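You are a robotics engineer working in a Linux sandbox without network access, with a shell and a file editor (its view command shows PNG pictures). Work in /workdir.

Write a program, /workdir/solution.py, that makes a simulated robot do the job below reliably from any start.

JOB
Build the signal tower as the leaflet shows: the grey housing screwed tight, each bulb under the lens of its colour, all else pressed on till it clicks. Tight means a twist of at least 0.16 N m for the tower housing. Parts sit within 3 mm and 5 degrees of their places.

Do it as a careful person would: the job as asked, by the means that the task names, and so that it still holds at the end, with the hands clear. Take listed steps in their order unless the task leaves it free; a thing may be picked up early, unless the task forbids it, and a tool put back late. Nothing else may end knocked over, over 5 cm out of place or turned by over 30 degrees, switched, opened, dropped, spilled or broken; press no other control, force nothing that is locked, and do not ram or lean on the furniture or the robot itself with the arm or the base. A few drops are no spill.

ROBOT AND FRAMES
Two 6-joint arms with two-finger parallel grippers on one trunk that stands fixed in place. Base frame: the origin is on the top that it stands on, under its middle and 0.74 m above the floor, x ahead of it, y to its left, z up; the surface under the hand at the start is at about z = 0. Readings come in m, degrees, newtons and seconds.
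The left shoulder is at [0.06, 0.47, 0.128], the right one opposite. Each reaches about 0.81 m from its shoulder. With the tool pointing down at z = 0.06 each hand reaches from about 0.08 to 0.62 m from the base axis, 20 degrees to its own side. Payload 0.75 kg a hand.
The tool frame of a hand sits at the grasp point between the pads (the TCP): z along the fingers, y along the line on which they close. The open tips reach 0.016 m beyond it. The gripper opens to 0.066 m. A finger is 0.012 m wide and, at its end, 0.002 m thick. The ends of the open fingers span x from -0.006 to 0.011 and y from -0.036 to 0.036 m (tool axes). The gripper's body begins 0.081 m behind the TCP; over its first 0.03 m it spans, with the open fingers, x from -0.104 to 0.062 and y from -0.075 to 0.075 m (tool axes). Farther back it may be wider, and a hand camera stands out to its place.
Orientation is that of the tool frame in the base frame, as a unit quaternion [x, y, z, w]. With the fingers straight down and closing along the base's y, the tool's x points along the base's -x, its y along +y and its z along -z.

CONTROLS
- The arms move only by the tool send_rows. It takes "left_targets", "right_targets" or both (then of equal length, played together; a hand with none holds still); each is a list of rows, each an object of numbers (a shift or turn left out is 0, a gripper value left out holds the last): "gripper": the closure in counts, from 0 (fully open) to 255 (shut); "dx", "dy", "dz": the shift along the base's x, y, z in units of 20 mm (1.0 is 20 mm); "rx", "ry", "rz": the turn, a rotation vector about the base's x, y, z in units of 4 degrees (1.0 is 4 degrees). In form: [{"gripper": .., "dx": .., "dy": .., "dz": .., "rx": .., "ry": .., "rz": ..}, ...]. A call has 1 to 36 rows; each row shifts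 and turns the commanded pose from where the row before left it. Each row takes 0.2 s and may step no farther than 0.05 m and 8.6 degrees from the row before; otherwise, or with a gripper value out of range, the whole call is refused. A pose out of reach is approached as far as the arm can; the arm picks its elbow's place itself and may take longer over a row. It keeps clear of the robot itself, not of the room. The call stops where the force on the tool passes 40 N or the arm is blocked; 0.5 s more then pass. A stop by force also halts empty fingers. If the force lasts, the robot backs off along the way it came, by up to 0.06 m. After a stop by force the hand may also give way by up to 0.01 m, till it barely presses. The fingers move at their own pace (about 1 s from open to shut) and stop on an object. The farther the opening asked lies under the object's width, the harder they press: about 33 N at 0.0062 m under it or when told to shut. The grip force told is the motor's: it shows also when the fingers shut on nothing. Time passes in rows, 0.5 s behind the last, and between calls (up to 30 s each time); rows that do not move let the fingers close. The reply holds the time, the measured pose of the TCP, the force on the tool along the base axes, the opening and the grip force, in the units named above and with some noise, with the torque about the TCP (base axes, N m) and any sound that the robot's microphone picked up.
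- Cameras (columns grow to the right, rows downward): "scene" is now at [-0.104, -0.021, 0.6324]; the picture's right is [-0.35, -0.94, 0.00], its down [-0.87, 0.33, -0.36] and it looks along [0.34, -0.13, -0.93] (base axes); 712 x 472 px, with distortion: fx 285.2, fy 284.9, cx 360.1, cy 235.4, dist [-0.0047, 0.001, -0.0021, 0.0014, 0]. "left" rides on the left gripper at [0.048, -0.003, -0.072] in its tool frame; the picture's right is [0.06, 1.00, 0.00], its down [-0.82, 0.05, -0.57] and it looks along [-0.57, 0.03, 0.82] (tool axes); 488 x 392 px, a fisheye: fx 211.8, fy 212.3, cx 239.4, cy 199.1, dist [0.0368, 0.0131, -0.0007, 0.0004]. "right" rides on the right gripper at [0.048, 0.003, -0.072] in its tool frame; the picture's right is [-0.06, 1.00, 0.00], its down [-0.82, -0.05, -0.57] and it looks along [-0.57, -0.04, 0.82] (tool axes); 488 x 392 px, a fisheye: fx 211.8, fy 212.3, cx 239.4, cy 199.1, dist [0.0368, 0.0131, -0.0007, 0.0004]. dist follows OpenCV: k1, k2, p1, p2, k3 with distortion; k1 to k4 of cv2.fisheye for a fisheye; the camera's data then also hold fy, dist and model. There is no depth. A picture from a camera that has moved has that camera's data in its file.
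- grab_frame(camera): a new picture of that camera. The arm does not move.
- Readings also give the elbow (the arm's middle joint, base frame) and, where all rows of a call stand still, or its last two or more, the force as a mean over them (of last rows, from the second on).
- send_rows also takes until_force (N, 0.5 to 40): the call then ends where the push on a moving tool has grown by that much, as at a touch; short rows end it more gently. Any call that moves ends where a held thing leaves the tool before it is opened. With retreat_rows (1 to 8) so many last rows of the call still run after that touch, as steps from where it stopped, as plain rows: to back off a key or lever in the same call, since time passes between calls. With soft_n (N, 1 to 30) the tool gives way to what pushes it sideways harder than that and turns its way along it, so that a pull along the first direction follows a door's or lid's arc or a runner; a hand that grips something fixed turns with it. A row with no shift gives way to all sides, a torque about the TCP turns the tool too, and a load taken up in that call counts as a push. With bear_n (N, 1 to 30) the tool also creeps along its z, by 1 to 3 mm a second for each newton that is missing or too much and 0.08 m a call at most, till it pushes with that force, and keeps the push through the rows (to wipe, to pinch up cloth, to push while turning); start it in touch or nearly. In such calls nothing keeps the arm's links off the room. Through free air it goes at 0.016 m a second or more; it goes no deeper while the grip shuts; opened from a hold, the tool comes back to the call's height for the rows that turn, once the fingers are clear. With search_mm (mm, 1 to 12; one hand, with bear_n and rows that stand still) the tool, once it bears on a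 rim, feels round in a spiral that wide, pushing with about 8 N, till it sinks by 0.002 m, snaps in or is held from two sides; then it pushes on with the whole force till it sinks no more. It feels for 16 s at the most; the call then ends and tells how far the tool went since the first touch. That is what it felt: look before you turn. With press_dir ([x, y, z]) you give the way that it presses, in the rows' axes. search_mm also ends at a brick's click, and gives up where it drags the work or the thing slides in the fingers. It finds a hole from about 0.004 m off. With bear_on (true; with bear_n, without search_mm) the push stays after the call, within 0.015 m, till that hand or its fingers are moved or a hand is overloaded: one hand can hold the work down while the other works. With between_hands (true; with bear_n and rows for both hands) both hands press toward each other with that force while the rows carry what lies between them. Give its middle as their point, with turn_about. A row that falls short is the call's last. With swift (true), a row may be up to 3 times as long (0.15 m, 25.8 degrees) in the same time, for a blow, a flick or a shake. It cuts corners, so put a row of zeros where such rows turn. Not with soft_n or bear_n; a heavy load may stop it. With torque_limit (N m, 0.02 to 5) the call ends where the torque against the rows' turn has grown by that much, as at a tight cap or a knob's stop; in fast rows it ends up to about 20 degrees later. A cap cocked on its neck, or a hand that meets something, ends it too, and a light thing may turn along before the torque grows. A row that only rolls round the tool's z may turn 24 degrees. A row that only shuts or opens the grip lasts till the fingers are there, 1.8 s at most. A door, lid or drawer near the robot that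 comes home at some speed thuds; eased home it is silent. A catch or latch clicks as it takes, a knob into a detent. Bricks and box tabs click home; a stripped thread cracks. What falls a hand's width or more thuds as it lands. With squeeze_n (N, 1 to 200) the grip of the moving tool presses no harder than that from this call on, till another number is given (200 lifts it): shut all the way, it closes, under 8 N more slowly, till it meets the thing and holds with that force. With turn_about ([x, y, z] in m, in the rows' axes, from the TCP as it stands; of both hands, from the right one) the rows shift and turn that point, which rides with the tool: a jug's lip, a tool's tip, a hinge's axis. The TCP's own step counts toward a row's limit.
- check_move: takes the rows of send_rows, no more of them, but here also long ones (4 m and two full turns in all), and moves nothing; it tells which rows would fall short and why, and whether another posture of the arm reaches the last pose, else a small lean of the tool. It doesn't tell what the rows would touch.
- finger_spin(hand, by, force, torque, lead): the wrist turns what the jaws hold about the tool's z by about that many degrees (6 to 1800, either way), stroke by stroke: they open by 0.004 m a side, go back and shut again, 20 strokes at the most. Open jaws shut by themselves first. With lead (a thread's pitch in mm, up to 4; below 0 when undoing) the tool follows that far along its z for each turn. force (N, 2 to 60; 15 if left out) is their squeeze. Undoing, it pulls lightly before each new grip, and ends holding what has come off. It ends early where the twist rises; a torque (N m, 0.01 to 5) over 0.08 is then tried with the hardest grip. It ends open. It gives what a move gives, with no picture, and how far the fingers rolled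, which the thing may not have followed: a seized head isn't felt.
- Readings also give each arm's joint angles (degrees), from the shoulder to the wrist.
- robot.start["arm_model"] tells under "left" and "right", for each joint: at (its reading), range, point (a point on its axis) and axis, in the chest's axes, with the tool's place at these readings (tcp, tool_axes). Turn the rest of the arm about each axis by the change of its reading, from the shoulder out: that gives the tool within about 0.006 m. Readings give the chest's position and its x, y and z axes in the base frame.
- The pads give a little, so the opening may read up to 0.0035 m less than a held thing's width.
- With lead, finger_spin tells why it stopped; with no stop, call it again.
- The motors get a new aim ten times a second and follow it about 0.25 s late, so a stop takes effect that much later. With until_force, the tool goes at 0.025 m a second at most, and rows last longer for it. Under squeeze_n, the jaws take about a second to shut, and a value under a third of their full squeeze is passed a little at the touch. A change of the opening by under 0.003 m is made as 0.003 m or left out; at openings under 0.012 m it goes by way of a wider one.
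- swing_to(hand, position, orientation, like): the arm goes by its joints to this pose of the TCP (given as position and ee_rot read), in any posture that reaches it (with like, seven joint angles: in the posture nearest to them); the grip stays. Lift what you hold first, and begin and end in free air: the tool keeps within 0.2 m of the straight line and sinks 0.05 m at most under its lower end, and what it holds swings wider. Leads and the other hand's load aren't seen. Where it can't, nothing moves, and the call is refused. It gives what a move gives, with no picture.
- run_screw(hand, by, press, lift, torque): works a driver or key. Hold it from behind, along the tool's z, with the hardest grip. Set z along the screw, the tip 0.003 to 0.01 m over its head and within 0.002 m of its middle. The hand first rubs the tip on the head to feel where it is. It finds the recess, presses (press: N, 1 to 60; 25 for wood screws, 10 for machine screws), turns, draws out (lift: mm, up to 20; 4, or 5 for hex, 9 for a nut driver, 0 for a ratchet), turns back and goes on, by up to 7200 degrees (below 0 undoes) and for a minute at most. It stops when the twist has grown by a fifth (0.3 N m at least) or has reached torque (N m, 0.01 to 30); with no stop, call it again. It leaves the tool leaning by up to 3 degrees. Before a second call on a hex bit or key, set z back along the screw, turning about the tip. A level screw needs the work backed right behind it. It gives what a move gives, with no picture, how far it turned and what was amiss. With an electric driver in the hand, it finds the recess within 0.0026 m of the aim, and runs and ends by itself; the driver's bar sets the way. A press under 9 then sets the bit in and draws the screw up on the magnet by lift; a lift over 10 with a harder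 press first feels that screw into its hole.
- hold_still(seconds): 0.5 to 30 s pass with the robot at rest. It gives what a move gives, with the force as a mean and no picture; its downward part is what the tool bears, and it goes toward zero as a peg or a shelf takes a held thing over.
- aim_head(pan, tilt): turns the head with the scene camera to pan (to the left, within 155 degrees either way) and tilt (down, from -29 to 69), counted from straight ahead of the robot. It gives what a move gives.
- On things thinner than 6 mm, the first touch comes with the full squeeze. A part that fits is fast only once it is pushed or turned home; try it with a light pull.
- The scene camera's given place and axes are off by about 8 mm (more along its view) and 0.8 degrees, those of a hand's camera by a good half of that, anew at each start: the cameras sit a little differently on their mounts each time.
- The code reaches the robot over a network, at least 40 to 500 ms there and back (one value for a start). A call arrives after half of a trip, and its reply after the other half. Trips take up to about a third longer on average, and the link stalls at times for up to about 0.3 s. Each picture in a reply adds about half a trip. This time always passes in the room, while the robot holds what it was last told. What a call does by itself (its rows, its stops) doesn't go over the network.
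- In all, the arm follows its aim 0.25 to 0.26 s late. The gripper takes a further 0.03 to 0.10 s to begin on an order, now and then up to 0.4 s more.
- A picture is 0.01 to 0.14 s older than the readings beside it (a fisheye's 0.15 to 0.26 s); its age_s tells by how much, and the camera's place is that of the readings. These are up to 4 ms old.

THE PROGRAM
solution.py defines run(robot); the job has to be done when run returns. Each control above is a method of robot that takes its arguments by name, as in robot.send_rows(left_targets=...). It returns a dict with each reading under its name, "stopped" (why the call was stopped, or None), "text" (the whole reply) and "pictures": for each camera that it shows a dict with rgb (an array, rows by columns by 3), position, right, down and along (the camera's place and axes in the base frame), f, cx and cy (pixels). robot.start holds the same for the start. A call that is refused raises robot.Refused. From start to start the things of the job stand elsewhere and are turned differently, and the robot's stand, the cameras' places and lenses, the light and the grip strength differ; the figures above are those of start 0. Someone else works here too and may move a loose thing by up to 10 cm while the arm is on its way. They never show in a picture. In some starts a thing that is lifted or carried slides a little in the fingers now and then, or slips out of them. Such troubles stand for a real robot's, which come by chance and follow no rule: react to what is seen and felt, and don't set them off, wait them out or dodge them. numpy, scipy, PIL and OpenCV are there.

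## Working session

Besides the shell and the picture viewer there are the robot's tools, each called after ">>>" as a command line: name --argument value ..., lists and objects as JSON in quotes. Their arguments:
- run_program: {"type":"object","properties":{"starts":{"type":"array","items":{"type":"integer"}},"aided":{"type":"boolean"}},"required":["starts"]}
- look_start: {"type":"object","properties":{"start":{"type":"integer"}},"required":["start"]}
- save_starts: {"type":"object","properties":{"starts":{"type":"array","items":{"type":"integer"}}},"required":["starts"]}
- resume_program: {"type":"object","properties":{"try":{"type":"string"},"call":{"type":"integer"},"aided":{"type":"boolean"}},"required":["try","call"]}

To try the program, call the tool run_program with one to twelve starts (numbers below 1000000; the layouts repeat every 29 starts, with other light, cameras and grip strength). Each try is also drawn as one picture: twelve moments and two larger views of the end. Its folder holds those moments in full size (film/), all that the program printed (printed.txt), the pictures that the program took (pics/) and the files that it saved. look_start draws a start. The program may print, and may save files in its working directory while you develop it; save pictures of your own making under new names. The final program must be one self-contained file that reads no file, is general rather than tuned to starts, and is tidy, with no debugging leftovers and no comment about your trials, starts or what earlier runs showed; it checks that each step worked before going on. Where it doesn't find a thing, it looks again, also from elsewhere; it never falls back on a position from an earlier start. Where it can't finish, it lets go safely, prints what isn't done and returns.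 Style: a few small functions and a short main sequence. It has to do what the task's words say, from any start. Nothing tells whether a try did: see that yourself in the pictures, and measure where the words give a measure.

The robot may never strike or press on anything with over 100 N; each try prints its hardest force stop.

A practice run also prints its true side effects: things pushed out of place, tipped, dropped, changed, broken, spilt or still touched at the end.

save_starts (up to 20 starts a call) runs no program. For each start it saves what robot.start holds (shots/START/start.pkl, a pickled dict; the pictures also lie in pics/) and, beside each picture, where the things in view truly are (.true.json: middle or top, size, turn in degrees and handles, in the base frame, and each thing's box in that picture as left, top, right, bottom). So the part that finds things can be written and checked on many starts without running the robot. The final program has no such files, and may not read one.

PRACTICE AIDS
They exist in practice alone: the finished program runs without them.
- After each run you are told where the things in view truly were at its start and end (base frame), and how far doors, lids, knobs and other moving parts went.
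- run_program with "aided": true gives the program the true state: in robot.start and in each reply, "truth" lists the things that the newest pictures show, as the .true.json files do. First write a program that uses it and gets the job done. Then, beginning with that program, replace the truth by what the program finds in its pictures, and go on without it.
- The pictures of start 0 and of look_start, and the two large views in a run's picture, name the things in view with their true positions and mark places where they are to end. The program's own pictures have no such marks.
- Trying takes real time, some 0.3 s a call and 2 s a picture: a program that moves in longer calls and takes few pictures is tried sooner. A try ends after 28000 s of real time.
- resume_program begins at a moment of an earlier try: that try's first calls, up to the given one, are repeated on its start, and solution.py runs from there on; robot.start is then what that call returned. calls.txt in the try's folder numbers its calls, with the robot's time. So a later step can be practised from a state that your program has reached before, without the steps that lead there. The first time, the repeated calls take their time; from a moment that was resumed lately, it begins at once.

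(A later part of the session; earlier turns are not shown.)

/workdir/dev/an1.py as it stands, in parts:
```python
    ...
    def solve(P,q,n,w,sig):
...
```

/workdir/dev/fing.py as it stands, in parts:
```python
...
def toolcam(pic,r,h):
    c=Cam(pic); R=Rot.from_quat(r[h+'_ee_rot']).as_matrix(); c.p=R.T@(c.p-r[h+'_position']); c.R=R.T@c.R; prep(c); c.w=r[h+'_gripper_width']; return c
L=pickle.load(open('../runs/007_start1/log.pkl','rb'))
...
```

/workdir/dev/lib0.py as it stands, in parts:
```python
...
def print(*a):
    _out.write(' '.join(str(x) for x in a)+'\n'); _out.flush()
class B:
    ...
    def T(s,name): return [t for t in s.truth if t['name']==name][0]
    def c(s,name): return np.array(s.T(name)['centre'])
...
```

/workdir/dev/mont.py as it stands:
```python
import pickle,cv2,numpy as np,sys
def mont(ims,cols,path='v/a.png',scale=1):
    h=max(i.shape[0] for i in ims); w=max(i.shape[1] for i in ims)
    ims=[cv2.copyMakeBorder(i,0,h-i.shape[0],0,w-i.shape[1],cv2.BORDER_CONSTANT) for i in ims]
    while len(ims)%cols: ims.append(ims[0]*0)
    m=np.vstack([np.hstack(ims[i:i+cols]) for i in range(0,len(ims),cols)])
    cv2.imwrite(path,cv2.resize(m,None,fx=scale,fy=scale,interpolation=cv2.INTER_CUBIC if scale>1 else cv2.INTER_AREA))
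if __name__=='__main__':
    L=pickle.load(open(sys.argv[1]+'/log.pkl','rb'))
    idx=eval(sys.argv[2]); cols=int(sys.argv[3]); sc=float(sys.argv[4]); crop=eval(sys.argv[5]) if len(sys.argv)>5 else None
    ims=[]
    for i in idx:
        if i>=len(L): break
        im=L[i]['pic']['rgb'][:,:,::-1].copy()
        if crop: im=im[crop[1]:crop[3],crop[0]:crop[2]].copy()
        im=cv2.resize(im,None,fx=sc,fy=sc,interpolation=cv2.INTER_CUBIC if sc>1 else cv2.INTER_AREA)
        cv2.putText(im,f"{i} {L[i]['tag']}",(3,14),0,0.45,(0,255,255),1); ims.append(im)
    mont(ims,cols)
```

```bash
mkdir -p /workdir/src; cd /workdir/src; cat > a_base.py <<'EOF'
"""Builds the signal tower: housing, three bulbs under their lenses, buzzer, cover.

The head camera finds the parts. Each hand camera calibrates its own arm against the fingers and
the things on the table, and then guides every grasp and every fit. Lengths are in metres and
angles in radians, except in the tables of shapes, which are in millimetres.
"""
from collections import namedtuple

import cv2
import numpy as np
from scipy.spatial.transform import Rotation

MM = 0.001
DEG = np.pi / 180
UP = np.array([0.0, 0.0, 1.0])


class Trouble(Exception):
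    """A step did not work."""


# ---------------------------------------------------------------- geometry

def unit(v):
    return v / (np.linalg.norm(v, axis=-1, keepdims=True) + 1e-12)


def turn(vector):
    return cv2.Rodrigues(np.array(vector, float))[0]


def turn_vector(matrix):
    return Rotation.from_matrix(matrix).as_rotvec()


def wrap(angle):
    return (angle + np.pi) % (2 * np.pi) - np.pi


def bearing(v):
    return np.arctan2(v[1], v[0])


def apart(a, b):
    """Distance over the table."""
    return np.hypot(a[0] - b[0], a[1] - b[1])


def grid(*axes):
    return np.stack(np.meshgrid(*axes), -1).reshape(-1, len(axes))


class Pose:
    """A place p and the axes R; pose @ x carries a pose or points into the outer frame."""

    def __init__(self, p=(0, 0, 0), R=np.eye(3)):
        self.p, self.R = np.array(p, float), np.array(R, float)

    def __matmul__(self, other):
        if isinstance(other, Pose):
            return Pose(self @ other.p, self.R @ other.R)
        return np.asarray(other) @ self.R.T + self.p

    @property
    def inv(self):
        return Pose(-self.p @ self.R, self.R.T)

    @property
    def axis(self):
        return self.R[:, 2]

    def moved(self, shift, rotation=(0, 0, 0)):
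        return Pose(self.p + shift, turn(rotation) @ self.R)

    def step_to(self, other):
        return np.r_[other.p - self.p, turn_vector(other.R @ self.R.T)]

    def toward(self, other, share):
        step = self.step_to(other) * share
        return self.moved(step[:3], step[3:])


# ---------------------------------------------------------------- the parts

# Colours are relative to that of the table top.
COLOURS = {
    "table": (1.0, 1.0, 1.0), "red": (1.15, 0.25, 0.25), "green": (0.2, 0.7, 0.3),
    "yellow": (1.3, 0.95, 0.2), "grey": (0.52, 0.48, 0.53), "black": (0.37, 0.33, 0.35),
    "brass": (0.9, 0.6, 0.25), "white": (1.45, 1.3, 1.35), "ivory": (1.16, 1.02, 1.04),
    "steel": (1.1, 1.03, 1.08), "wood": (1.45, 1.08, 0.75),
}

# A cylinder about the part's axis or about (x, y); a ball where low equals high.
Solid = namedtuple("Solid", "colour radius low high x y", defaults=(0, 0))


def module_shape(colour):
    return [Solid(colour, 25, 0, 40), Solid("black", 21, 40, 44.3),
            Solid("brass", 8.85, 44.9, 45), Solid("black", 6.3, 45, 45.1)]


def bulb_shape(colour):
    return [Solid("steel", 4.8, 0, 7), Solid("white", 8, 7, 19),
            Solid(colour, 7.8, 19, 26.2), Solid(colour, 7.8, 26.2, 26.2)]


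SHAPES = {
    "base": [Solid("steel", 40, 0, 7), Solid("steel", 11, 7, 26), Solid("steel", 6, 26, 36)]
            + [Solid("black", 4.8, 8, 11, 31 * np.cos(a), 31 * np.sin(a))
               for a in np.arange(3) * 120 * DEG],
    "housing": module_shape("grey"),
    "buzzer": [Solid("black", 25, 0, 25.7), Solid("black", 21, 25.7, 30.3)],
    "cover": [Solid("ivory", 25, 0, 15.4), Solid("white", 25, 15.4, 16)],
}
for _colour in ("green", "yellow", "red"):
    SHAPES[_colour + " lens"] = module_shape(_colour)
    SHAPES[_colour + " bulb"] = bulb_shape(_colour)


def is_bulb(name):
    return name.endswith("bulb")


def height_of(name):
    return max(s.high + s.radius * (s.low == s.high) for s in SHAPES[name]) * MM


def radius_of(name):
    return max(s.radius for s in SHAPES[name]) * MM


def middle_of(name, pose):
    return pose.p + pose.axis * height_of(name) / 2


def standing(place):
    return Pose([place[0], place[1], 0])


def lying(name, place, heading):
    """The part on its side, with its middle over place and its top end toward heading."""
    R = turn(UP * heading) @ turn([0, np.pi / 2, 0])
    return Pose([place[0], place[1], radius_of(name)] - R[:, 2] * height_of(name) / 2, R)


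EOF
cat > b_vision.py <<'EOF'
# ---------------------------------------------------------------- pictures

# Outline of one finger as its camera sees it (tool axes, y from the pad): outer edge, tip, inner.
FINGER_EDGE = np.array([[17.2, 21.9, -31], [8, 0.6, 16.2], [-1.5, -0.1, 14.5],
                        [-26.7, 6.9, -54]]) * MM
FINGER_ROOT = np.array([[-30, 12, -75], [30, 45, -72], [34, 27, -42], [24, 26, -31]]) * MM

Edges = namedtuple("Edges", "points pixels normals contrast inset")


def camera_pose(picture):
    axes = np.array([picture["right"], picture["down"], picture["along"]]).T
    return Pose(picture["position"], Rotation.from_matrix(axes).as_matrix())


def finger_points(points, side, opening):
    return points * [1, side, 1] + [0, side * opening / 2, 0]


class View:
    """A picture, with colours relative to the table top, and the pose of its camera."""

    def __init__(self, picture, pose):
        self.pose = pose
        self.focal = np.array([picture["f"], picture["fy"]])
        self.centre = np.array([picture["cx"], picture["cy"]])
        self.dist = np.array(picture["dist"], float)
        self.fisheye = picture["model"] == "fisheye"
        rgb = picture["rgb"].astype(np.float32)
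        self.hidden = np.ones(rgb.shape[:2], np.uint8)
        self.hidden[4:-4, 4:-4] = 0
        if self.fisheye:
            rows, columns = np.indices(self.hidden.shape)
            self.hidden[np.hypot(columns - self.centre[0], rows - self.centre[1]) > 235] = 1
        self.image = cv2.GaussianBlur(rgb / self.table_colour(rgb), (0, 0), 0.6)

    def table_colour(self, rgb):
        pixels = grid(np.arange(8, rgb.shape[1], 8.0), np.arange(8, rgb.shape[0], 8.0))
        spots = self.on_plane(pixels, 0)
        colours = self.sample(pixels[None], rgb)[0]
        good = (spots[:, 0] > -0.05) & (spots[:, 0] < 0.45) & (abs(spots[:, 1]) < 0.55)
        good &= self.shows(pixels) & (colours[:, 1] > 90)
        good &= np.ptp(colours, axis=1) < 0.3 * colours[:, 1]
        return np.median(colours[good] if good.sum() > 20 else colours, axis=0) + 1

    def project(self, points):
        x, y, z = np.moveaxis((points - self.pose.p) @ self.pose.R, -1, 0)
        k = self.dist
        if self.fisheye:
            r = np.hypot(x, y) + 1e-12
            angle = np.arctan2(r, z)
            gain = angle * np.polyval([k[3], k[2], k[1], k[0], 1], angle ** 2) / r
            return np.stack([x * gain, y * gain], -1) * self.focal + self.centre
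        x, y = x / np.maximum(z, 0.01), y / np.maximum(z, 0.01)
        rr = x * x + y * y
        gain = np.polyval([k[4], k[1], k[0], 1], rr)
        u = x * gain + 2 * k[2] * x * y + k[3] * (rr + 2 * x * x)
        v = y * gain + 2 * k[3] * x * y + k[2] * (rr + 2 * y * y)
        return np.stack([u, v], -1) * self.focal + self.centre

    def rays(self, pixels):
        flat = ((np.reshape(pixels, (-1, 1, 2)) - self.centre) / self.focal).astype(float)
        undistort = cv2.fisheye.undistortPoints if self.fisheye else cv2.undistortPoints
        flat = undistort(flat, np.eye(3), self.dist).reshape(-1, 2)
        return unit(np.c_[flat, np.ones(len(flat))]) @ self.pose.R.T

    def on_plane(self, pixels, height):
        rays = self.rays(pixels)
        return self.pose.p + rays * (self.pose.p[2] - height) / np.maximum(-rays[:, 2:], 1e-3)

    def sample(self, pixels, image=None):
        pixels = np.clip(pixels, -1000, 3000).astype(np.float32)
        return cv2.remap(self.image if image is None else image, pixels[..., 0], pixels[..., 1],
                         cv2.INTER_LINEAR, borderMode=cv2.BORDER_REPLICATE)

    def shows(self, pixels):
        return self.sample(pixels[None], self.hidden)[0] == 0

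    def hide_fingers(self, tool, opening):
        corners = np.vstack([FINGER_EDGE, FINGER_ROOT, FINGER_EDGE[:1]])
        ring = np.vstack([np.linspace(a, b, 8) for a, b in zip(corners, corners[1:])])
        for side in (-1, 1):
            pixels = self.project(tool @ finger_points(ring, side, opening))
            polygon = [np.round(pixels).astype(np.int32)]
            cv2.fillPoly(self.hidden, polygon, 1)
            cv2.polylines(self.hidden, polygon, True, 1, 7)
        self.hidden[int(self.project(tool @ [-0.03, 0, -0.06])[1]):] = 1

    def mask_of(self, colour):
        """The pixels that are nearer to this colour than to any other."""
        def features(rgb):
            grey = np.mean(rgb, axis=-1, keepdims=True)
            return np.concatenate([(rgb - grey) / (grey + 0.3), 0.3 * grey], axis=-1)
        seen = features(self.image)
        gaps = [((seen - features(np.float32(c))) ** 2).sum(-1) for c in COLOURS.values()]
        return (np.argmin(gaps, axis=0) == list(COLOURS).index(colour)).astype(np.uint8)


def contour(solid, eye, spacing):
    """Points and tangents on the lines that may bound a solid as seen from eye."""
    middle = np.array([solid.x, solid.y, solid.low], float)
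    angles = np.linspace(0, 2 * np.pi, max(12, int(6.3 * solid.radius / spacing)), endpoint=False)
    sight = eye - middle
    if solid.low == solid.high:
        first = unit(np.cross(sight, [0.3, 0.5, 0.1]))
        out = np.c_[np.cos(angles), np.sin(angles)] @ [first, np.cross(unit(sight), first)]
        slant = solid.radius / np.linalg.norm(sight)
        points = middle + solid.radius * (out * np.sqrt(1 - slant ** 2) + unit(sight) * slant)
        return points, np.cross(unit(sight), out)
    out = np.c_[np.cos(angles), np.sin(angles), 0 * angles]
    length = solid.high - solid.low
    levels = [0, length] if length > 1 else [length]
    points = [middle + solid.radius * out + UP * level for level in levels]
    tangents = [np.cross(UP, out)] * len(levels)
    if length > 1 and np.hypot(*sight[:2]) > 1.05 * solid.radius:
        levels = np.linspace(0, length, int(length / spacing) + 3)[1:-1, None]
        for side in (-1, 1):
            a = bearing(sight) + side * np.arccos(solid.radius / np.hypot(*sight[:2]))
            points.append(middle + solid.radius * np.array([np.cos(a), np.sin(a), 0]) + UP * levels)
            tangents.append(UP + 0 * levels)
    return np.vstack(points), np.vstack(tangents)


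def depth_of_hit(solid, eye, rays):
    """How far each ray goes from eye till it meets the solid."""
    start = eye - [solid.x, solid.y, solid.low]
    ball = solid.low == solid.high
    axes = slice(0, 3 if ball else 2)
    a = (rays[:, axes] ** 2).sum(1) + 1e-12
    b = rays[:, axes] @ start[axes]
    square = b * b - a * (start[axes] @ start[axes] - solid.radius ** 2)
    enter, leave = (-b - np.sqrt(abs(square))) / a, (-b + np.sqrt(abs(square))) / a
    if not ball:
        ends = (np.array([[0], [solid.high - solid.low]]) - start[2]) / (rays[:, 2] + 1e-12)
        enter, leave = np.maximum(enter, ends.min(0)), np.minimum(leave, ends.max(0))
    return np.where((square > 0) & (enter < leave) & (enter > 0), enter, np.inf)


def outline(view, name, pose, others=(), spacing=4, masked=True):
    """The edges that a part should show in the view, among others (pairs of name and pose)."""
    eye = view.pose.p
    pixel = np.linalg.norm(middle_of(name, pose) - eye) / view.focal[0]
    pieces = [contour(s, pose.inv @ eye / MM, spacing * pixel / MM) for s in SHAPES[name]]
    owner = np.repeat(np.arange(len(pieces)), [len(p) for p, _ in pieces])
    points = pose @ (np.vstack([p for p, _ in pieces]) * MM)
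    across = unit(np.cross(np.vstack([t for _, t in pieces]) @ pose.R.T, points - eye))
    rays = unit(np.vstack([points + across * 0.3 * MM, points - across * 0.3 * MM]) - eye)
    depths, colours = [], []
    for thing, where in [(name, pose), *others]:
        for solid in SHAPES[thing]:
            depths.append(depth_of_hit(solid, where.inv @ eye / MM, rays @ where.R) * MM)
            colours.append(COLOURS[solid.colour])
    depths = np.array(depths + [np.full(len(rays), 9.0)])
    colours = np.array(colours + [COLOURS["table"]])
    hit, depth = depths.argmin(0).reshape(2, -1), depths.min(0).reshape(2, -1)
    flip, index = (hit[0] == owner).astype(int), np.arange(len(points))
    inner, outer = hit[1 - flip, index], hit[flip, index]
    contrast = colours[inner] - colours[outer]
    good = (inner == owner) & (np.linalg.norm(contrast, axis=1) > 0.155)
    good &= depth[flip, index] > np.linalg.norm(points - eye, axis=1) - 4 * MM
    pixels = view.project(points)
    normals = unit(view.project(points + across * (1 - 2 * flip[:, None]) * 1e-4) - pixels)
    whole = max(good.sum(), 1)
    if masked:
        good &= view.shows(pixels)
    inset = min(1.5, 1.2 * MM / pixel)
    return Edges(points[good], pixels[good], normals[good], contrast[good], inset), good.sum() / whole


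def finger_outline(view, tool, opening):
    points, outward = [], []
    for side in (-1, 1):
        corners = tool @ finger_points(FINGER_EDGE, side, opening)
        for k, shares in enumerate([np.linspace(0.1, 0.95, 14), [0.3, 0.5, 0.7],
                                    np.linspace(0.04, 0.6, 14)]):
            along = corners[k + 1] - corners[k]
            points.append(corners[k] + np.outer(shares, along))
            outward.append(side * unit(np.cross(points[-1] - view.pose.p, along)))
    points, outward = np.vstack(points), np.vstack(outward)
    pixels = view.project(points)
    contrast = np.tile(np.subtract(COLOURS["black"], COLOURS["table"]), (len(points), 1))
    return Edges(points, pixels, unit(view.project(points + outward * 1e-4) - pixels), contrast, 2.5)


def contrast_filter(contrast):
    """Weights that turn a change of colour into the share of the expected one; hue counts most."""
    weights = contrast - 0.75 * contrast.mean(1, keepdims=True)
    return weights / (weights * contrast).sum(1, keepdims=True)


def match(view, edges, pixels, outset=1.5):
    """How well the picture shows the edges at each set of pixels (points by sets by 2), up to 1."""
    normals = edges.normals[:, None]
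    change = view.sample(pixels - normals * edges.inset) - view.sample(pixels + normals * outset)
    share = np.einsum("psc,pc->ps", change, contrast_filter(edges.contrast))
    return np.clip(share / 0.5, -0.3, 1).mean(0)


def search(view, name, pose, span, others=(), scales=(1,), masked=True):
    """The best score and pose of a part within span pixels of where pose shows it."""
    steps = np.arange(-span, span + 0.1, 1.5 if view.fisheye else 1.0)
    shifts = grid(steps, steps)
    best = (0.0, pose)
    sight = middle_of(name, pose) - view.pose.p
    for scale in scales:
        trial = pose.moved(sight * (scale - 1))
        edges, shown = outline(view, name, trial, others, 6 if view.fisheye else 2.5, masked)
        if shown < 0.5 or len(edges.points) < 10:
            continue
        scores = match(view, edges, edges.pixels[:, None] + shifts)
        if scores.max() > best[0]:
            ray = view.rays(view.project(view.pose.p + sight) + shifts[scores.argmax()])[0]
            best = (scores.max(), pose.moved(ray * np.linalg.norm(sight) * scale - sight))
    return best


def measure(view, edges, reach):
    """How far along its normal each edge really lies, in pixels, and how clear it is."""
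    def peak(values, index):
        before, at, after = (values[np.arange(len(index)), index + k] for k in (-1, 0, 1))
        bend = np.minimum(before - 2 * at + after, -1e-9)
        return np.clip(0.25 * (before - after) / bend, -0.3, 0.3), at

    def profile(steps):
        return view.sample(edges.pixels[:, None] + edges.normals[:, None] * steps[..., None])

    steps = np.arange(-reach - 1.5, reach + 1.6, 0.5)
    shade = np.einsum("psc,pc->ps", profile(steps[None]), contrast_filter(edges.contrast))
    drop, steps = shade[:, :-4] - shade[:, 4:], steps[2:-2]
    inner = drop[:, 1:-1]
    merit = np.sqrt(np.clip(inner, 0, 1)) * np.exp(-0.5 * (steps[1:-1] / reach) ** 2)
    merit *= (inner >= drop[:, 2:]) & (inner > drop[:, :-2])
    index = merit.argmax(1) + 1
    rest, strength = peak(drop, index)
    offsets = steps[index] + rest
    clear = np.clip((strength - 0.08) / 0.2, 0, 1) * (merit.max(1) > 0)
    if reach <= 2:
        steps = np.arange(-2, 2.1, 0.5)
        colours = profile(offsets[:, None] + steps)
        change = np.linalg.norm(colours[:, 2:] - colours[:, :-2], axis=2)
        index = change[:, 1:-1].argmax(1) + 1
        offsets = offsets + steps[index + 1] + peak(change, index)[0]
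    return offsets, clear


def sensitivity(view, edges, pivot):
    """Pixels that each edge moves along its normal for a shift and a turn about pivot."""
    slope = np.stack([((view.project(edges.points + e * 1e-5) - edges.pixels) * edges.normals).sum(1)
                      for e in np.eye(3)], 1) / 1e-5
    return np.c_[slope, np.cross(edges.points - pivot, slope)]


EOF
cat > /workdir/dev/load.py <<'EOF'
import glob,sys,pickle,json
def load(pattern='[a-z]_*.py'):
    src=''.join(open(f).read() for f in sorted(glob.glob('/workdir/src/'+pattern)))
    open('/tmp/_all.py','w').write(src); g={}; exec(compile(src,'/tmp/_all.py','exec'),g); return g
def draw(view,edges_list,size=None,sc=2,box=None):
    import cv2,numpy as np
    im=(255*np.clip(view.image[:,:,::-1]*.62,0,1)**.8).astype('uint8')
    im[view.hidden>0]=im[view.hidden>0]//2+np.array([60,0,0],'uint8')
    if size:
        uv=np.vstack([e.pixels for e in edges_list]); c=(uv.max(0)+uv.min(0))/2; sc=size/((uv.max(0)-uv.min(0)).max()*1.25)
        M=np.array([[sc,0,size/2-c[0]*sc],[0,sc,size/2-c[1]*sc]]); out=(size,size)
    else:
        box=box or (0,0,im.shape[1],im.shape[0]); M=np.array([[sc,0,-box[0]*sc],[0,sc,-box[1]*sc]],float); out=(int((box[2]-box[0])*sc),int((box[3]-box[1])*sc))
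    im=cv2.warpAffine(im,M,out,flags=cv2.INTER_CUBIC)
    for e in edges_list:
        for u in e.pixels@M[:,:2].T+M[:,2]: cv2.circle(im,(int(round(u[0])),int(round(u[1]))),1,(255,0,255),-1)
    return im
EOF
cd /workdir/dev; cat > geo2.py <<'EOF'
from load import *
from mont import mont
globals().update(load())
def free_fit(view,name,pose,sig,reaches=(6,4,3,2,2),masked=True):
    p0=pose
    for reach in reaches:
        e,_=outline(view,name,pose,spacing=3,masked=masked); off,w=measure(view,e,reach); J=sensitivity(view,e,pose.p); r=off/3
        for i in range(4):
            W=w/(1+(r/(reach/4))**2); d=np.linalg.solve(J.T@(J*W[:,None])+np.diag(1/sig**2),J.T@(W*off)-p0.step_to(pose)/sig**2); r=off-J@d
        pose=pose.moved(d[:3],d[3:])
    return pose,e,r,W,J
if __name__=='__main__':
    D=pickle.load(open('../v/pnp.pkl','rb')); L6=pickle.load(open('../runs/006_start1/log.pkl','rb'))
    ims=[]
    for i in (24,25):
        l=L6[i]; v=View(l['pic'],camera_pose(l['pic'])); tool=Pose(l['r']['left_position'],Rotation.from_quat(l['r']['left_ee_rot']).as_matrix()); v.hide_fingers(tool,.066)
        sc,p=search(v,'base',standing([.27,.01]),36,scales=(.86,.93,1,1.07,1.15)); p,e,r,W,J=free_fit(v,'base',p,np.array([.02]*3+[.03]*3)); print(sc,p.p,np.degrees(turn_vector(p.R)),W.mean())
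        P=np.vstack([p@(contour(s,p.inv@v.pose.p/MM,2.5)[0]*MM) for s in SHAPES['base']]); ims.append(draw(v,[e._replace(pixels=v.project(P))],520))
    l=L6[26]; v=View(l['pic'],camera_pose(l['pic']))
    best=max((search(v,'yellow bulb',lying('yellow bulb',[.403,.08],a),30,scales=(.9,1,1.1)) for a in np.arange(24)*15*DEG),key=lambda b:b[0])
    p,e,r,W,J=free_fit(v,'yellow bulb',best[1],np.array([.02]*3+[.03]*3)); print(best[0],p.p,p.axis,W.mean())
    P=np.vstack([p@(contour(s,p.inv@v.pose.p/MM,1.5)[0]*MM) for s in SHAPES['yellow bulb']]); ims.append(draw(v,[e._replace(pixels=v.project(P))],520))
    mont(ims,3,'../v/a.png')
EOF
python3 geo2.py
```

```text
0.8183617927959447 [ 0.2653011  -0.00587524 -0.00247154] [0.16873266 1.75871999 0.69101997] 0.6705810590507424
0.8138558486808947 [ 0.26672631 -0.00037322 -0.00561676] [0.68027747 0.71039378 1.80512089] 0.680414121039401
0.8196214562236854 [0.41597068 0.08096092 0.00453554] [-0.99852252 -0.03527477  0.04133362] 0.5002051957342958
```

View /workdir/v/a.png

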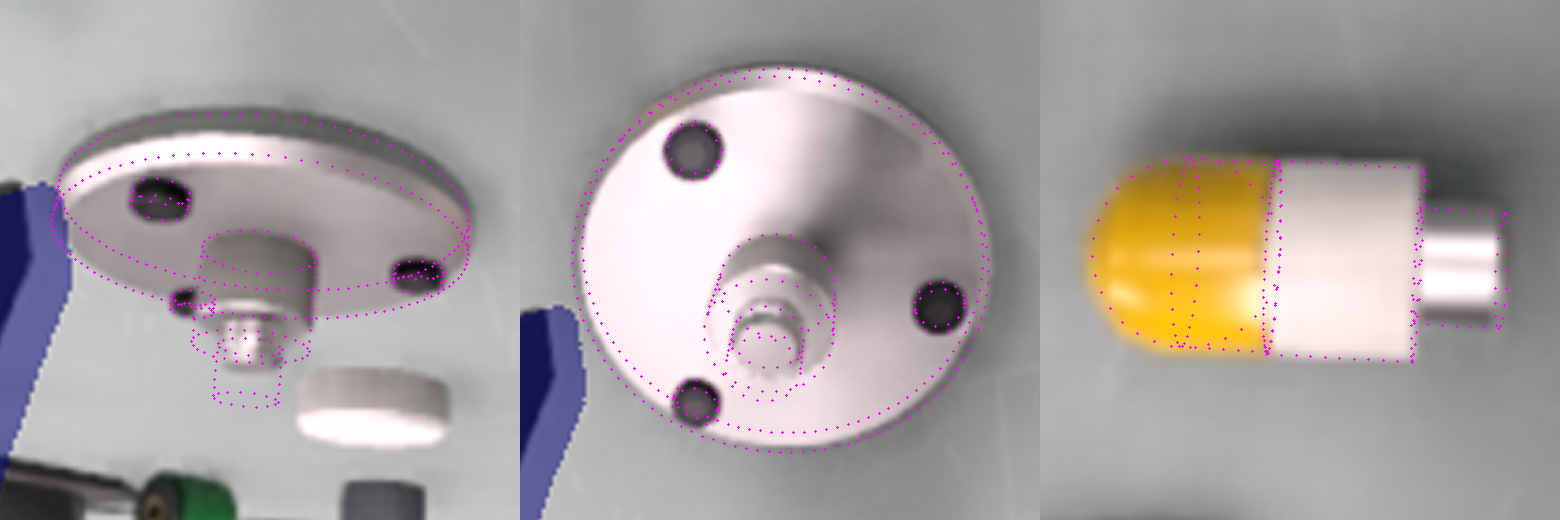

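```bash
cd /workdir; ls; ls src dev runs; cat src/a_base.py
```

```text
dev
pics
runs
shots
solution.py
src
start0
v
dev:
an1.py
an2.py
e1.py
e2.py
e3.py
fing.py
fit0.py
fit1.py
geo.py
geo2.py
kin0.py
lib0.py
load.py
mont.py

runs:
003_start21
004_start1
005_start1
005_start16
005_start9
006_start1
007_start1

src:
a_base.py
b_vision.py
"""Builds the signal tower: housing, three bulbs under their lenses, buzzer, cover.

The head camera finds the parts. Each hand camera calibrates its own arm against the fingers and
the things on the table, and then guides every grasp and every fit. Lengths are in metres and
angles in radians, except in the tables of shapes, which are in millimetres.
"""
from collections import namedtuple

import cv2
import numpy as np
from scipy.spatial.transform import Rotation

MM = 0.001
DEG = np.pi / 180
UP = np.array([0.0, 0.0, 1.0])


class Trouble(Exception):
    """A step did not work."""


# ---------------------------------------------------------------- geometry

def unit(v):
    return v / (np.linalg.norm(v, axis=-1, keepdims=True) + 1e-12)


def turn(vector):
    return cv2.Rodrigues(np.array(vector, float))[0]


def turn_vector(matrix):
    return Rotation.from_matrix(matrix).as_rotvec()


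def wrap(angle):
    return (angle + np.pi) % (2 * np.pi) - np.pi


def bearing(v):
    return np.arctan2(v[1], v[0])


def apart(a, b):
    """Distance over the table."""
    return np.hypot(a[0] - b[0], a[1] - b[1])


def grid(*axes):
    return np.stack(np.meshgrid(*axes), -1).reshape(-1, len(axes))


class Pose:
    """A place p and the axes R; pose @ x carries a pose or points into the outer frame."""

    def __init__(self, p=(0, 0, 0), R=np.eye(3)):
        self.p, self.R = np.array(p, float), np.array(R, float)

    def __matmul__(self, other):
        if isinstance(other, Pose):
            return Pose(self @ other.p, self.R @ other.R)
        return np.asarray(other) @ self.R.T + self.p

    @property
    def inv(self):
        return Pose(-self.p @ self.R, self.R.T)

    @property
    def axis(self):
        return self.R[:, 2]

    def moved(self, shift, rotation=(0, 0, 0)):
        return Pose(self.p + shift, turn(rotation) @ self.R)

    def step_to(self, other):
        return np.r_[other.p - self.p, turn_vector(other.R @ self.R.T)]

    def toward(self, other, share):
        step = self.step_to(other) * share
        return self.moved(step[:3], step[3:])


# ---------------------------------------------------------------- the parts

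# Colours are relative to that of the table top.
COLOURS = {
    "table": (1.0, 1.0, 1.0), "red": (1.15, 0.25, 0.25), "green": (0.2, 0.7, 0.3),
    "yellow": (1.3, 0.95, 0.2), "grey": (0.52, 0.48, 0.53), "black": (0.37, 0.33, 0.35),
    "brass": (0.9, 0.6, 0.25), "white": (1.45, 1.3, 1.35), "ivory": (1.16, 1.02, 1.04),
    "steel": (1.1, 1.03, 1.08), "wood": (1.45, 1.08, 0.75),
}

# A cylinder about the part's axis or about (x, y); a ball where low equals high.
Solid = namedtuple("Solid", "colour radius low high x y", defaults=(0, 0))


def module_shape(colour):
    return [Solid(colour, 25, 0, 40), Solid("black", 21, 40, 44.3),
            Solid("brass", 8.85, 44.9, 45), Solid("black", 6.3, 45, 45.1)]


def bulb_shape(colour):
    return [Solid("steel", 4.8, 0, 7), Solid("white", 8, 7, 19),
            Solid(colour, 7.8, 19, 26.2), Solid(colour, 7.8, 26.2, 26.2)]


SHAPES = {
    "base": [Solid("steel", 40, 0, 7), Solid("steel", 11, 7, 26), Solid("steel", 6, 26, 36)]
            + [Solid("black", 4.8, 8, 11, 31 * np.cos(a), 31 * np.sin(a))
               for a in np.arange(3) * 120 * DEG],
    "housing": module_shape("grey"),
    "buzzer": [Solid("black", 25, 0, 25.7), Solid("black", 21, 25.7, 30.3)],
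    "cover": [Solid("ivory", 25, 0, 15.4), Solid("white", 25, 15.4, 16)],
}
for _colour in ("green", "yellow", "red"):
    SHAPES[_colour + " lens"] = module_shape(_colour)
    SHAPES[_colour + " bulb"] = bulb_shape(_colour)


def is_bulb(name):
    return name.endswith("bulb")


def height_of(name):
    return max(s.high + s.radius * (s.low == s.high) for s in SHAPES[name]) * MM


def radius_of(name):
    return max(s.radius for s in SHAPES[name]) * MM


def middle_of(name, pose):
    return pose.p + pose.axis * height_of(name) / 2


def standing(place):
    return Pose([place[0], place[1], 0])


def lying(name, place, heading):
    """The part on its side, with its middle over place and its top end toward heading."""
    R = turn(UP * heading) @ turn([0, np.pi / 2, 0])
    return Pose([place[0], place[1], radius_of(name)] - R[:, 2] * height_of(name) / 2, R)
```

```bash
cd /workdir; cat src/b_vision.py
```

```text
# ---------------------------------------------------------------- pictures

# Outline of one finger as its camera sees it (tool axes, y from the pad): outer edge, tip, inner.
FINGER_EDGE = np.array([[17.2, 21.9, -31], [8, 0.6, 16.2], [-1.5, -0.1, 14.5],
                        [-26.7, 6.9, -54]]) * MM
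FINGER_ROOT = np.array([[-30, 12, -75], [30, 45, -72], [34, 27, -42], [24, 26, -31]]) * MM

Edges = namedtuple("Edges", "points pixels normals contrast inset")


def camera_pose(picture):
    axes = np.array([picture["right"], picture["down"], picture["along"]]).T
    return Pose(picture["position"], Rotation.from_matrix(axes).as_matrix())


def finger_points(points, side, opening):
    return points * [1, side, 1] + [0, side * opening / 2, 0]


class View:
    """A picture, with colours relative to the table top, and the pose of its camera."""

    def __init__(self, picture, pose):
        self.pose = pose
        self.focal = np.array([picture["f"], picture["fy"]])
        self.centre = np.array([picture["cx"], picture["cy"]])
        self.dist = np.array(picture["dist"], float)
        self.fisheye = picture["model"] == "fisheye"
        rgb = picture["rgb"].astype(np.float32)
        self.hidden = np.ones(rgb.shape[:2], np.uint8)
        self.hidden[4:-4, 4:-4] = 0
        if self.fisheye:
            rows, columns = np.indices(self.hidden.shape)
            self.hidden[np.hypot(columns - self.centre[0], rows - self.centre[1]) > 235] = 1
        self.image = cv2.GaussianBlur(rgb / self.table_colour(rgb), (0, 0), 0.6)

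    def table_colour(self, rgb):
        pixels = grid(np.arange(8, rgb.shape[1], 8.0), np.arange(8, rgb.shape[0], 8.0))
        spots = self.on_plane(pixels, 0)
        colours = self.sample(pixels[None], rgb)[0]
        good = (spots[:, 0] > -0.05) & (spots[:, 0] < 0.45) & (abs(spots[:, 1]) < 0.55)
        good &= self.shows(pixels) & (colours[:, 1] > 90)
        good &= np.ptp(colours, axis=1) < 0.3 * colours[:, 1]
        return np.median(colours[good] if good.sum() > 20 else colours, axis=0) + 1

    def project(self, points):
        x, y, z = np.moveaxis((points - self.pose.p) @ self.pose.R, -1, 0)
        k = self.dist
        if self.fisheye:
            r = np.hypot(x, y) + 1e-12
            angle = np.arctan2(r, z)
            gain = angle * np.polyval([k[3], k[2], k[1], k[0], 1], angle ** 2) / r
            return np.stack([x * gain, y * gain], -1) * self.focal + self.centre
        x, y = x / np.maximum(z, 0.01), y / np.maximum(z, 0.01)
        rr = x * x + y * y
        gain = np.polyval([k[4], k[1], k[0], 1], rr)
        u = x * gain + 2 * k[2] * x * y + k[3] * (rr + 2 * x * x)
        v = y * gain + 2 * k[3] * x * y + k[2] * (rr + 2 * y * y)
        return np.stack([u, v], -1) * self.focal + self.centre

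    def rays(self, pixels):
        flat = ((np.reshape(pixels, (-1, 1, 2)) - self.centre) / self.focal).astype(float)
        undistort = cv2.fisheye.undistortPoints if self.fisheye else cv2.undistortPoints
        flat = undistort(flat, np.eye(3), self.dist).reshape(-1, 2)
        return unit(np.c_[flat, np.ones(len(flat))]) @ self.pose.R.T

    def on_plane(self, pixels, height):
        rays = self.rays(pixels)
        return self.pose.p + rays * (self.pose.p[2] - height) / np.maximum(-rays[:, 2:], 1e-3)

    def sample(self, pixels, image=None):
        pixels = np.clip(pixels, -1000, 3000).astype(np.float32)
        return cv2.remap(self.image if image is None else image, pixels[..., 0], pixels[..., 1],
                         cv2.INTER_LINEAR, borderMode=cv2.BORDER_REPLICATE)

    def shows(self, pixels):
        return self.sample(pixels[None], self.hidden)[0] == 0

    def hide_fingers(self, tool, opening):
        corners = np.vstack([FINGER_EDGE, FINGER_ROOT, FINGER_EDGE[:1]])
        ring = np.vstack([np.linspace(a, b, 8) for a, b in zip(corners, corners[1:])])
        for side in (-1, 1):
            pixels = self.project(tool @ finger_points(ring, side, opening))
            polygon = [np.round(pixels).astype(np.int32)]
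            cv2.fillPoly(self.hidden, polygon, 1)
            cv2.polylines(self.hidden, polygon, True, 1, 7)
        self.hidden[int(self.project(tool @ [-0.03, 0, -0.06])[1]):] = 1

    def mask_of(self, colour):
        """The pixels that are nearer to this colour than to any other."""
        def features(rgb):
            grey = np.mean(rgb, axis=-1, keepdims=True)
            return np.concatenate([(rgb - grey) / (grey + 0.3), 0.3 * grey], axis=-1)
        seen = features(self.image)
        gaps = [((seen - features(np.float32(c))) ** 2).sum(-1) for c in COLOURS.values()]
        return (np.argmin(gaps, axis=0) == list(COLOURS).index(colour)).astype(np.uint8)


def contour(solid, eye, spacing):
    """Points and tangents on the lines that may bound a solid as seen from eye."""
    middle = np.array([solid.x, solid.y, solid.low], float)
    angles = np.linspace(0, 2 * np.pi, max(12, int(6.3 * solid.radius / spacing)), endpoint=False)
    sight = eye - middle
    if solid.low == solid.high:
        first = unit(np.cross(sight, [0.3, 0.5, 0.1]))
        out = np.c_[np.cos(angles), np.sin(angles)] @ [first, np.cross(unit(sight), first)]
        slant = solid.radius / np.linalg.norm(sight)
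        points = middle + solid.radius * (out * np.sqrt(1 - slant ** 2) + unit(sight) * slant)
        return points, np.cross(unit(sight), out)
    out = np.c_[np.cos(angles), np.sin(angles), 0 * angles]
    length = solid.high - solid.low
    levels = [0, length] if length > 1 else [length]
    points = [middle + solid.radius * out + UP * level for level in levels]
    tangents = [np.cross(UP, out)] * len(levels)
    if length > 1 and np.hypot(*sight[:2]) > 1.05 * solid.radius:
        levels = np.linspace(0, length, int(length / spacing) + 3)[1:-1, None]
        for side in (-1, 1):
            a = bearing(sight) + side * np.arccos(solid.radius / np.hypot(*sight[:2]))
            points.append(middle + solid.radius * np.array([np.cos(a), np.sin(a), 0]) + UP * levels)
            tangents.append(UP + 0 * levels)
    return np.vstack(points), np.vstack(tangents)


def depth_of_hit(solid, eye, rays):
    """How far each ray goes from eye till it meets the solid."""
    start = eye - [solid.x, solid.y, solid.low]
    ball = solid.low == solid.high
    axes = slice(0, 3 if ball else 2)
    a = (rays[:, axes] ** 2).sum(1) + 1e-12
    b = rays[:, axes] @ start[axes]
    square = b * b - a * (start[axes] @ start[axes] - solid.radius ** 2)
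    enter, leave = (-b - np.sqrt(abs(square))) / a, (-b + np.sqrt(abs(square))) / a
    if not ball:
        ends = (np.array([[0], [solid.high - solid.low]]) - start[2]) / (rays[:, 2] + 1e-12)
        enter, leave = np.maximum(enter, ends.min(0)), np.minimum(leave, ends.max(0))
    return np.where((square > 0) & (enter < leave) & (enter > 0), enter, np.inf)


def outline(view, name, pose, others=(), spacing=4, masked=True):
    """The edges that a part should show in the view, among others (pairs of name and pose)."""
    eye = view.pose.p
    pixel = np.linalg.norm(middle_of(name, pose) - eye) / view.focal[0]
    pieces = [contour(s, pose.inv @ eye / MM, spacing * pixel / MM) for s in SHAPES[name]]
    owner = np.repeat(np.arange(len(pieces)), [len(p) for p, _ in pieces])
    points = pose @ (np.vstack([p for p, _ in pieces]) * MM)
    across = unit(np.cross(np.vstack([t for _, t in pieces]) @ pose.R.T, points - eye))
    rays = unit(np.vstack([points + across * 0.3 * MM, points - across * 0.3 * MM]) - eye)
    depths, colours = [], []
    for thing, where in [(name, pose), *others]:
        for solid in SHAPES[thing]:
            depths.append(depth_of_hit(solid, where.inv @ eye / MM, rays @ where.R) * MM)
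            colours.append(COLOURS[solid.colour])
    depths = np.array(depths + [np.full(len(rays), 9.0)])
    colours = np.array(colours + [COLOURS["table"]])
    hit, depth = depths.argmin(0).reshape(2, -1), depths.min(0).reshape(2, -1)
    flip, index = (hit[0] == owner).astype(int), np.arange(len(points))
    inner, outer = hit[1 - flip, index], hit[flip, index]
    contrast = colours[inner] - colours[outer]
    good = (inner == owner) & (np.linalg.norm(contrast, axis=1) > 0.155)
    good &= depth[flip, index] > np.linalg.norm(points - eye, axis=1) - 4 * MM
    pixels = view.project(points)
    normals = unit(view.project(points + across * (1 - 2 * flip[:, None]) * 1e-4) - pixels)
    whole = max(good.sum(), 1)
    if masked:
        good &= view.shows(pixels)
    inset = min(1.5, 1.2 * MM / pixel)
    return Edges(points[good], pixels[good], normals[good], contrast[good], inset), good.sum() / whole


def finger_outline(view, tool, opening):
    points, outward = [], []
    for side in (-1, 1):
        corners = tool @ finger_points(FINGER_EDGE, side, opening)
        for k, shares in enumerate([np.linspace(0.1, 0.95, 14), [0.3, 0.5, 0.7],
                                    np.linspace(0.04, 0.6, 14)]):
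            along = corners[k + 1] - corners[k]
            points.append(corners[k] + np.outer(shares, along))
            outward.append(side * unit(np.cross(points[-1] - view.pose.p, along)))
    points, outward = np.vstack(points), np.vstack(outward)
    pixels = view.project(points)
    contrast = np.tile(np.subtract(COLOURS["black"], COLOURS["table"]), (len(points), 1))
    return Edges(points, pixels, unit(view.project(points + outward * 1e-4) - pixels), contrast, 2.5)


def contrast_filter(contrast):
    """Weights that turn a change of colour into the share of the expected one; hue counts most."""
    weights = contrast - 0.75 * contrast.mean(1, keepdims=True)
    return weights / (weights * contrast).sum(1, keepdims=True)


def match(view, edges, pixels, outset=1.5):
    """How well the picture shows the edges at each set of pixels (points by sets by 2), up to 1."""
    normals = edges.normals[:, None]
    change = view.sample(pixels - normals * edges.inset) - view.sample(pixels + normals * outset)
    share = np.einsum("psc,pc->ps", change, contrast_filter(edges.contrast))
    return np.clip(share / 0.5, -0.3, 1).mean(0)


def search(view, name, pose, span, others=(), scales=(1,), masked=True):
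    """The best score and pose of a part within span pixels of where pose shows it."""
    steps = np.arange(-span, span + 0.1, 1.5 if view.fisheye else 1.0)
    shifts = grid(steps, steps)
    best = (0.0, pose)
    sight = middle_of(name, pose) - view.pose.p
    for scale in scales:
        trial = pose.moved(sight * (scale - 1))
        edges, shown = outline(view, name, trial, others, 6 if view.fisheye else 2.5, masked)
        if shown < 0.5 or len(edges.points) < 10:
            continue
        scores = match(view, edges, edges.pixels[:, None] + shifts)
        if scores.max() > best[0]:
            ray = view.rays(view.project(view.pose.p + sight) + shifts[scores.argmax()])[0]
            best = (scores.max(), pose.moved(ray * np.linalg.norm(sight) * scale - sight))
    return best


def measure(view, edges, reach):
    """How far along its normal each edge really lies, in pixels, and how clear it is."""
    def peak(values, index):
        before, at, after = (values[np.arange(len(index)), index + k] for k in (-1, 0, 1))
        bend = np.minimum(before - 2 * at + after, -1e-9)
        return np.clip(0.25 * (before - after) / bend, -0.3, 0.3), at

    def profile(steps):
        return view.sample(edges.pixels[:, None] + edges.normals[:, None] * steps[..., None])

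    steps = np.arange(-reach - 1.5, reach + 1.6, 0.5)
    shade = np.einsum("psc,pc->ps", profile(steps[None]), contrast_filter(edges.contrast))
    drop, steps = shade[:, :-4] - shade[:, 4:], steps[2:-2]
    inner = drop[:, 1:-1]
    merit = np.sqrt(np.clip(inner, 0, 1)) * np.exp(-0.5 * (steps[1:-1] / reach) ** 2)
    merit *= (inner >= drop[:, 2:]) & (inner > drop[:, :-2])
    index = merit.argmax(1) + 1
    rest, strength = peak(drop, index)
    offsets = steps[index] + rest
    clear = np.clip((strength - 0.08) / 0.2, 0, 1) * (merit.max(1) > 0)
    if reach <= 2:
        steps = np.arange(-2, 2.1, 0.5)
        colours = profile(offsets[:, None] + steps)
        change = np.linalg.norm(colours[:, 2:] - colours[:, :-2], axis=2)
        index = change[:, 1:-1].argmax(1) + 1
        offsets = offsets + steps[index + 1] + peak(change, index)[0]
    return offsets, clear


def sensitivity(view, edges, pivot):
    """Pixels that each edge moves along its normal for a shift and a turn about pivot."""
    slope = np.stack([((view.project(edges.points + e * 1e-5) - edges.pixels) * edges.normals).sum(1)
                      for e in np.eye(3)], 1) / 1e-5
    return np.c_[slope, np.cross(edges.points - pivot, slope)]
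```

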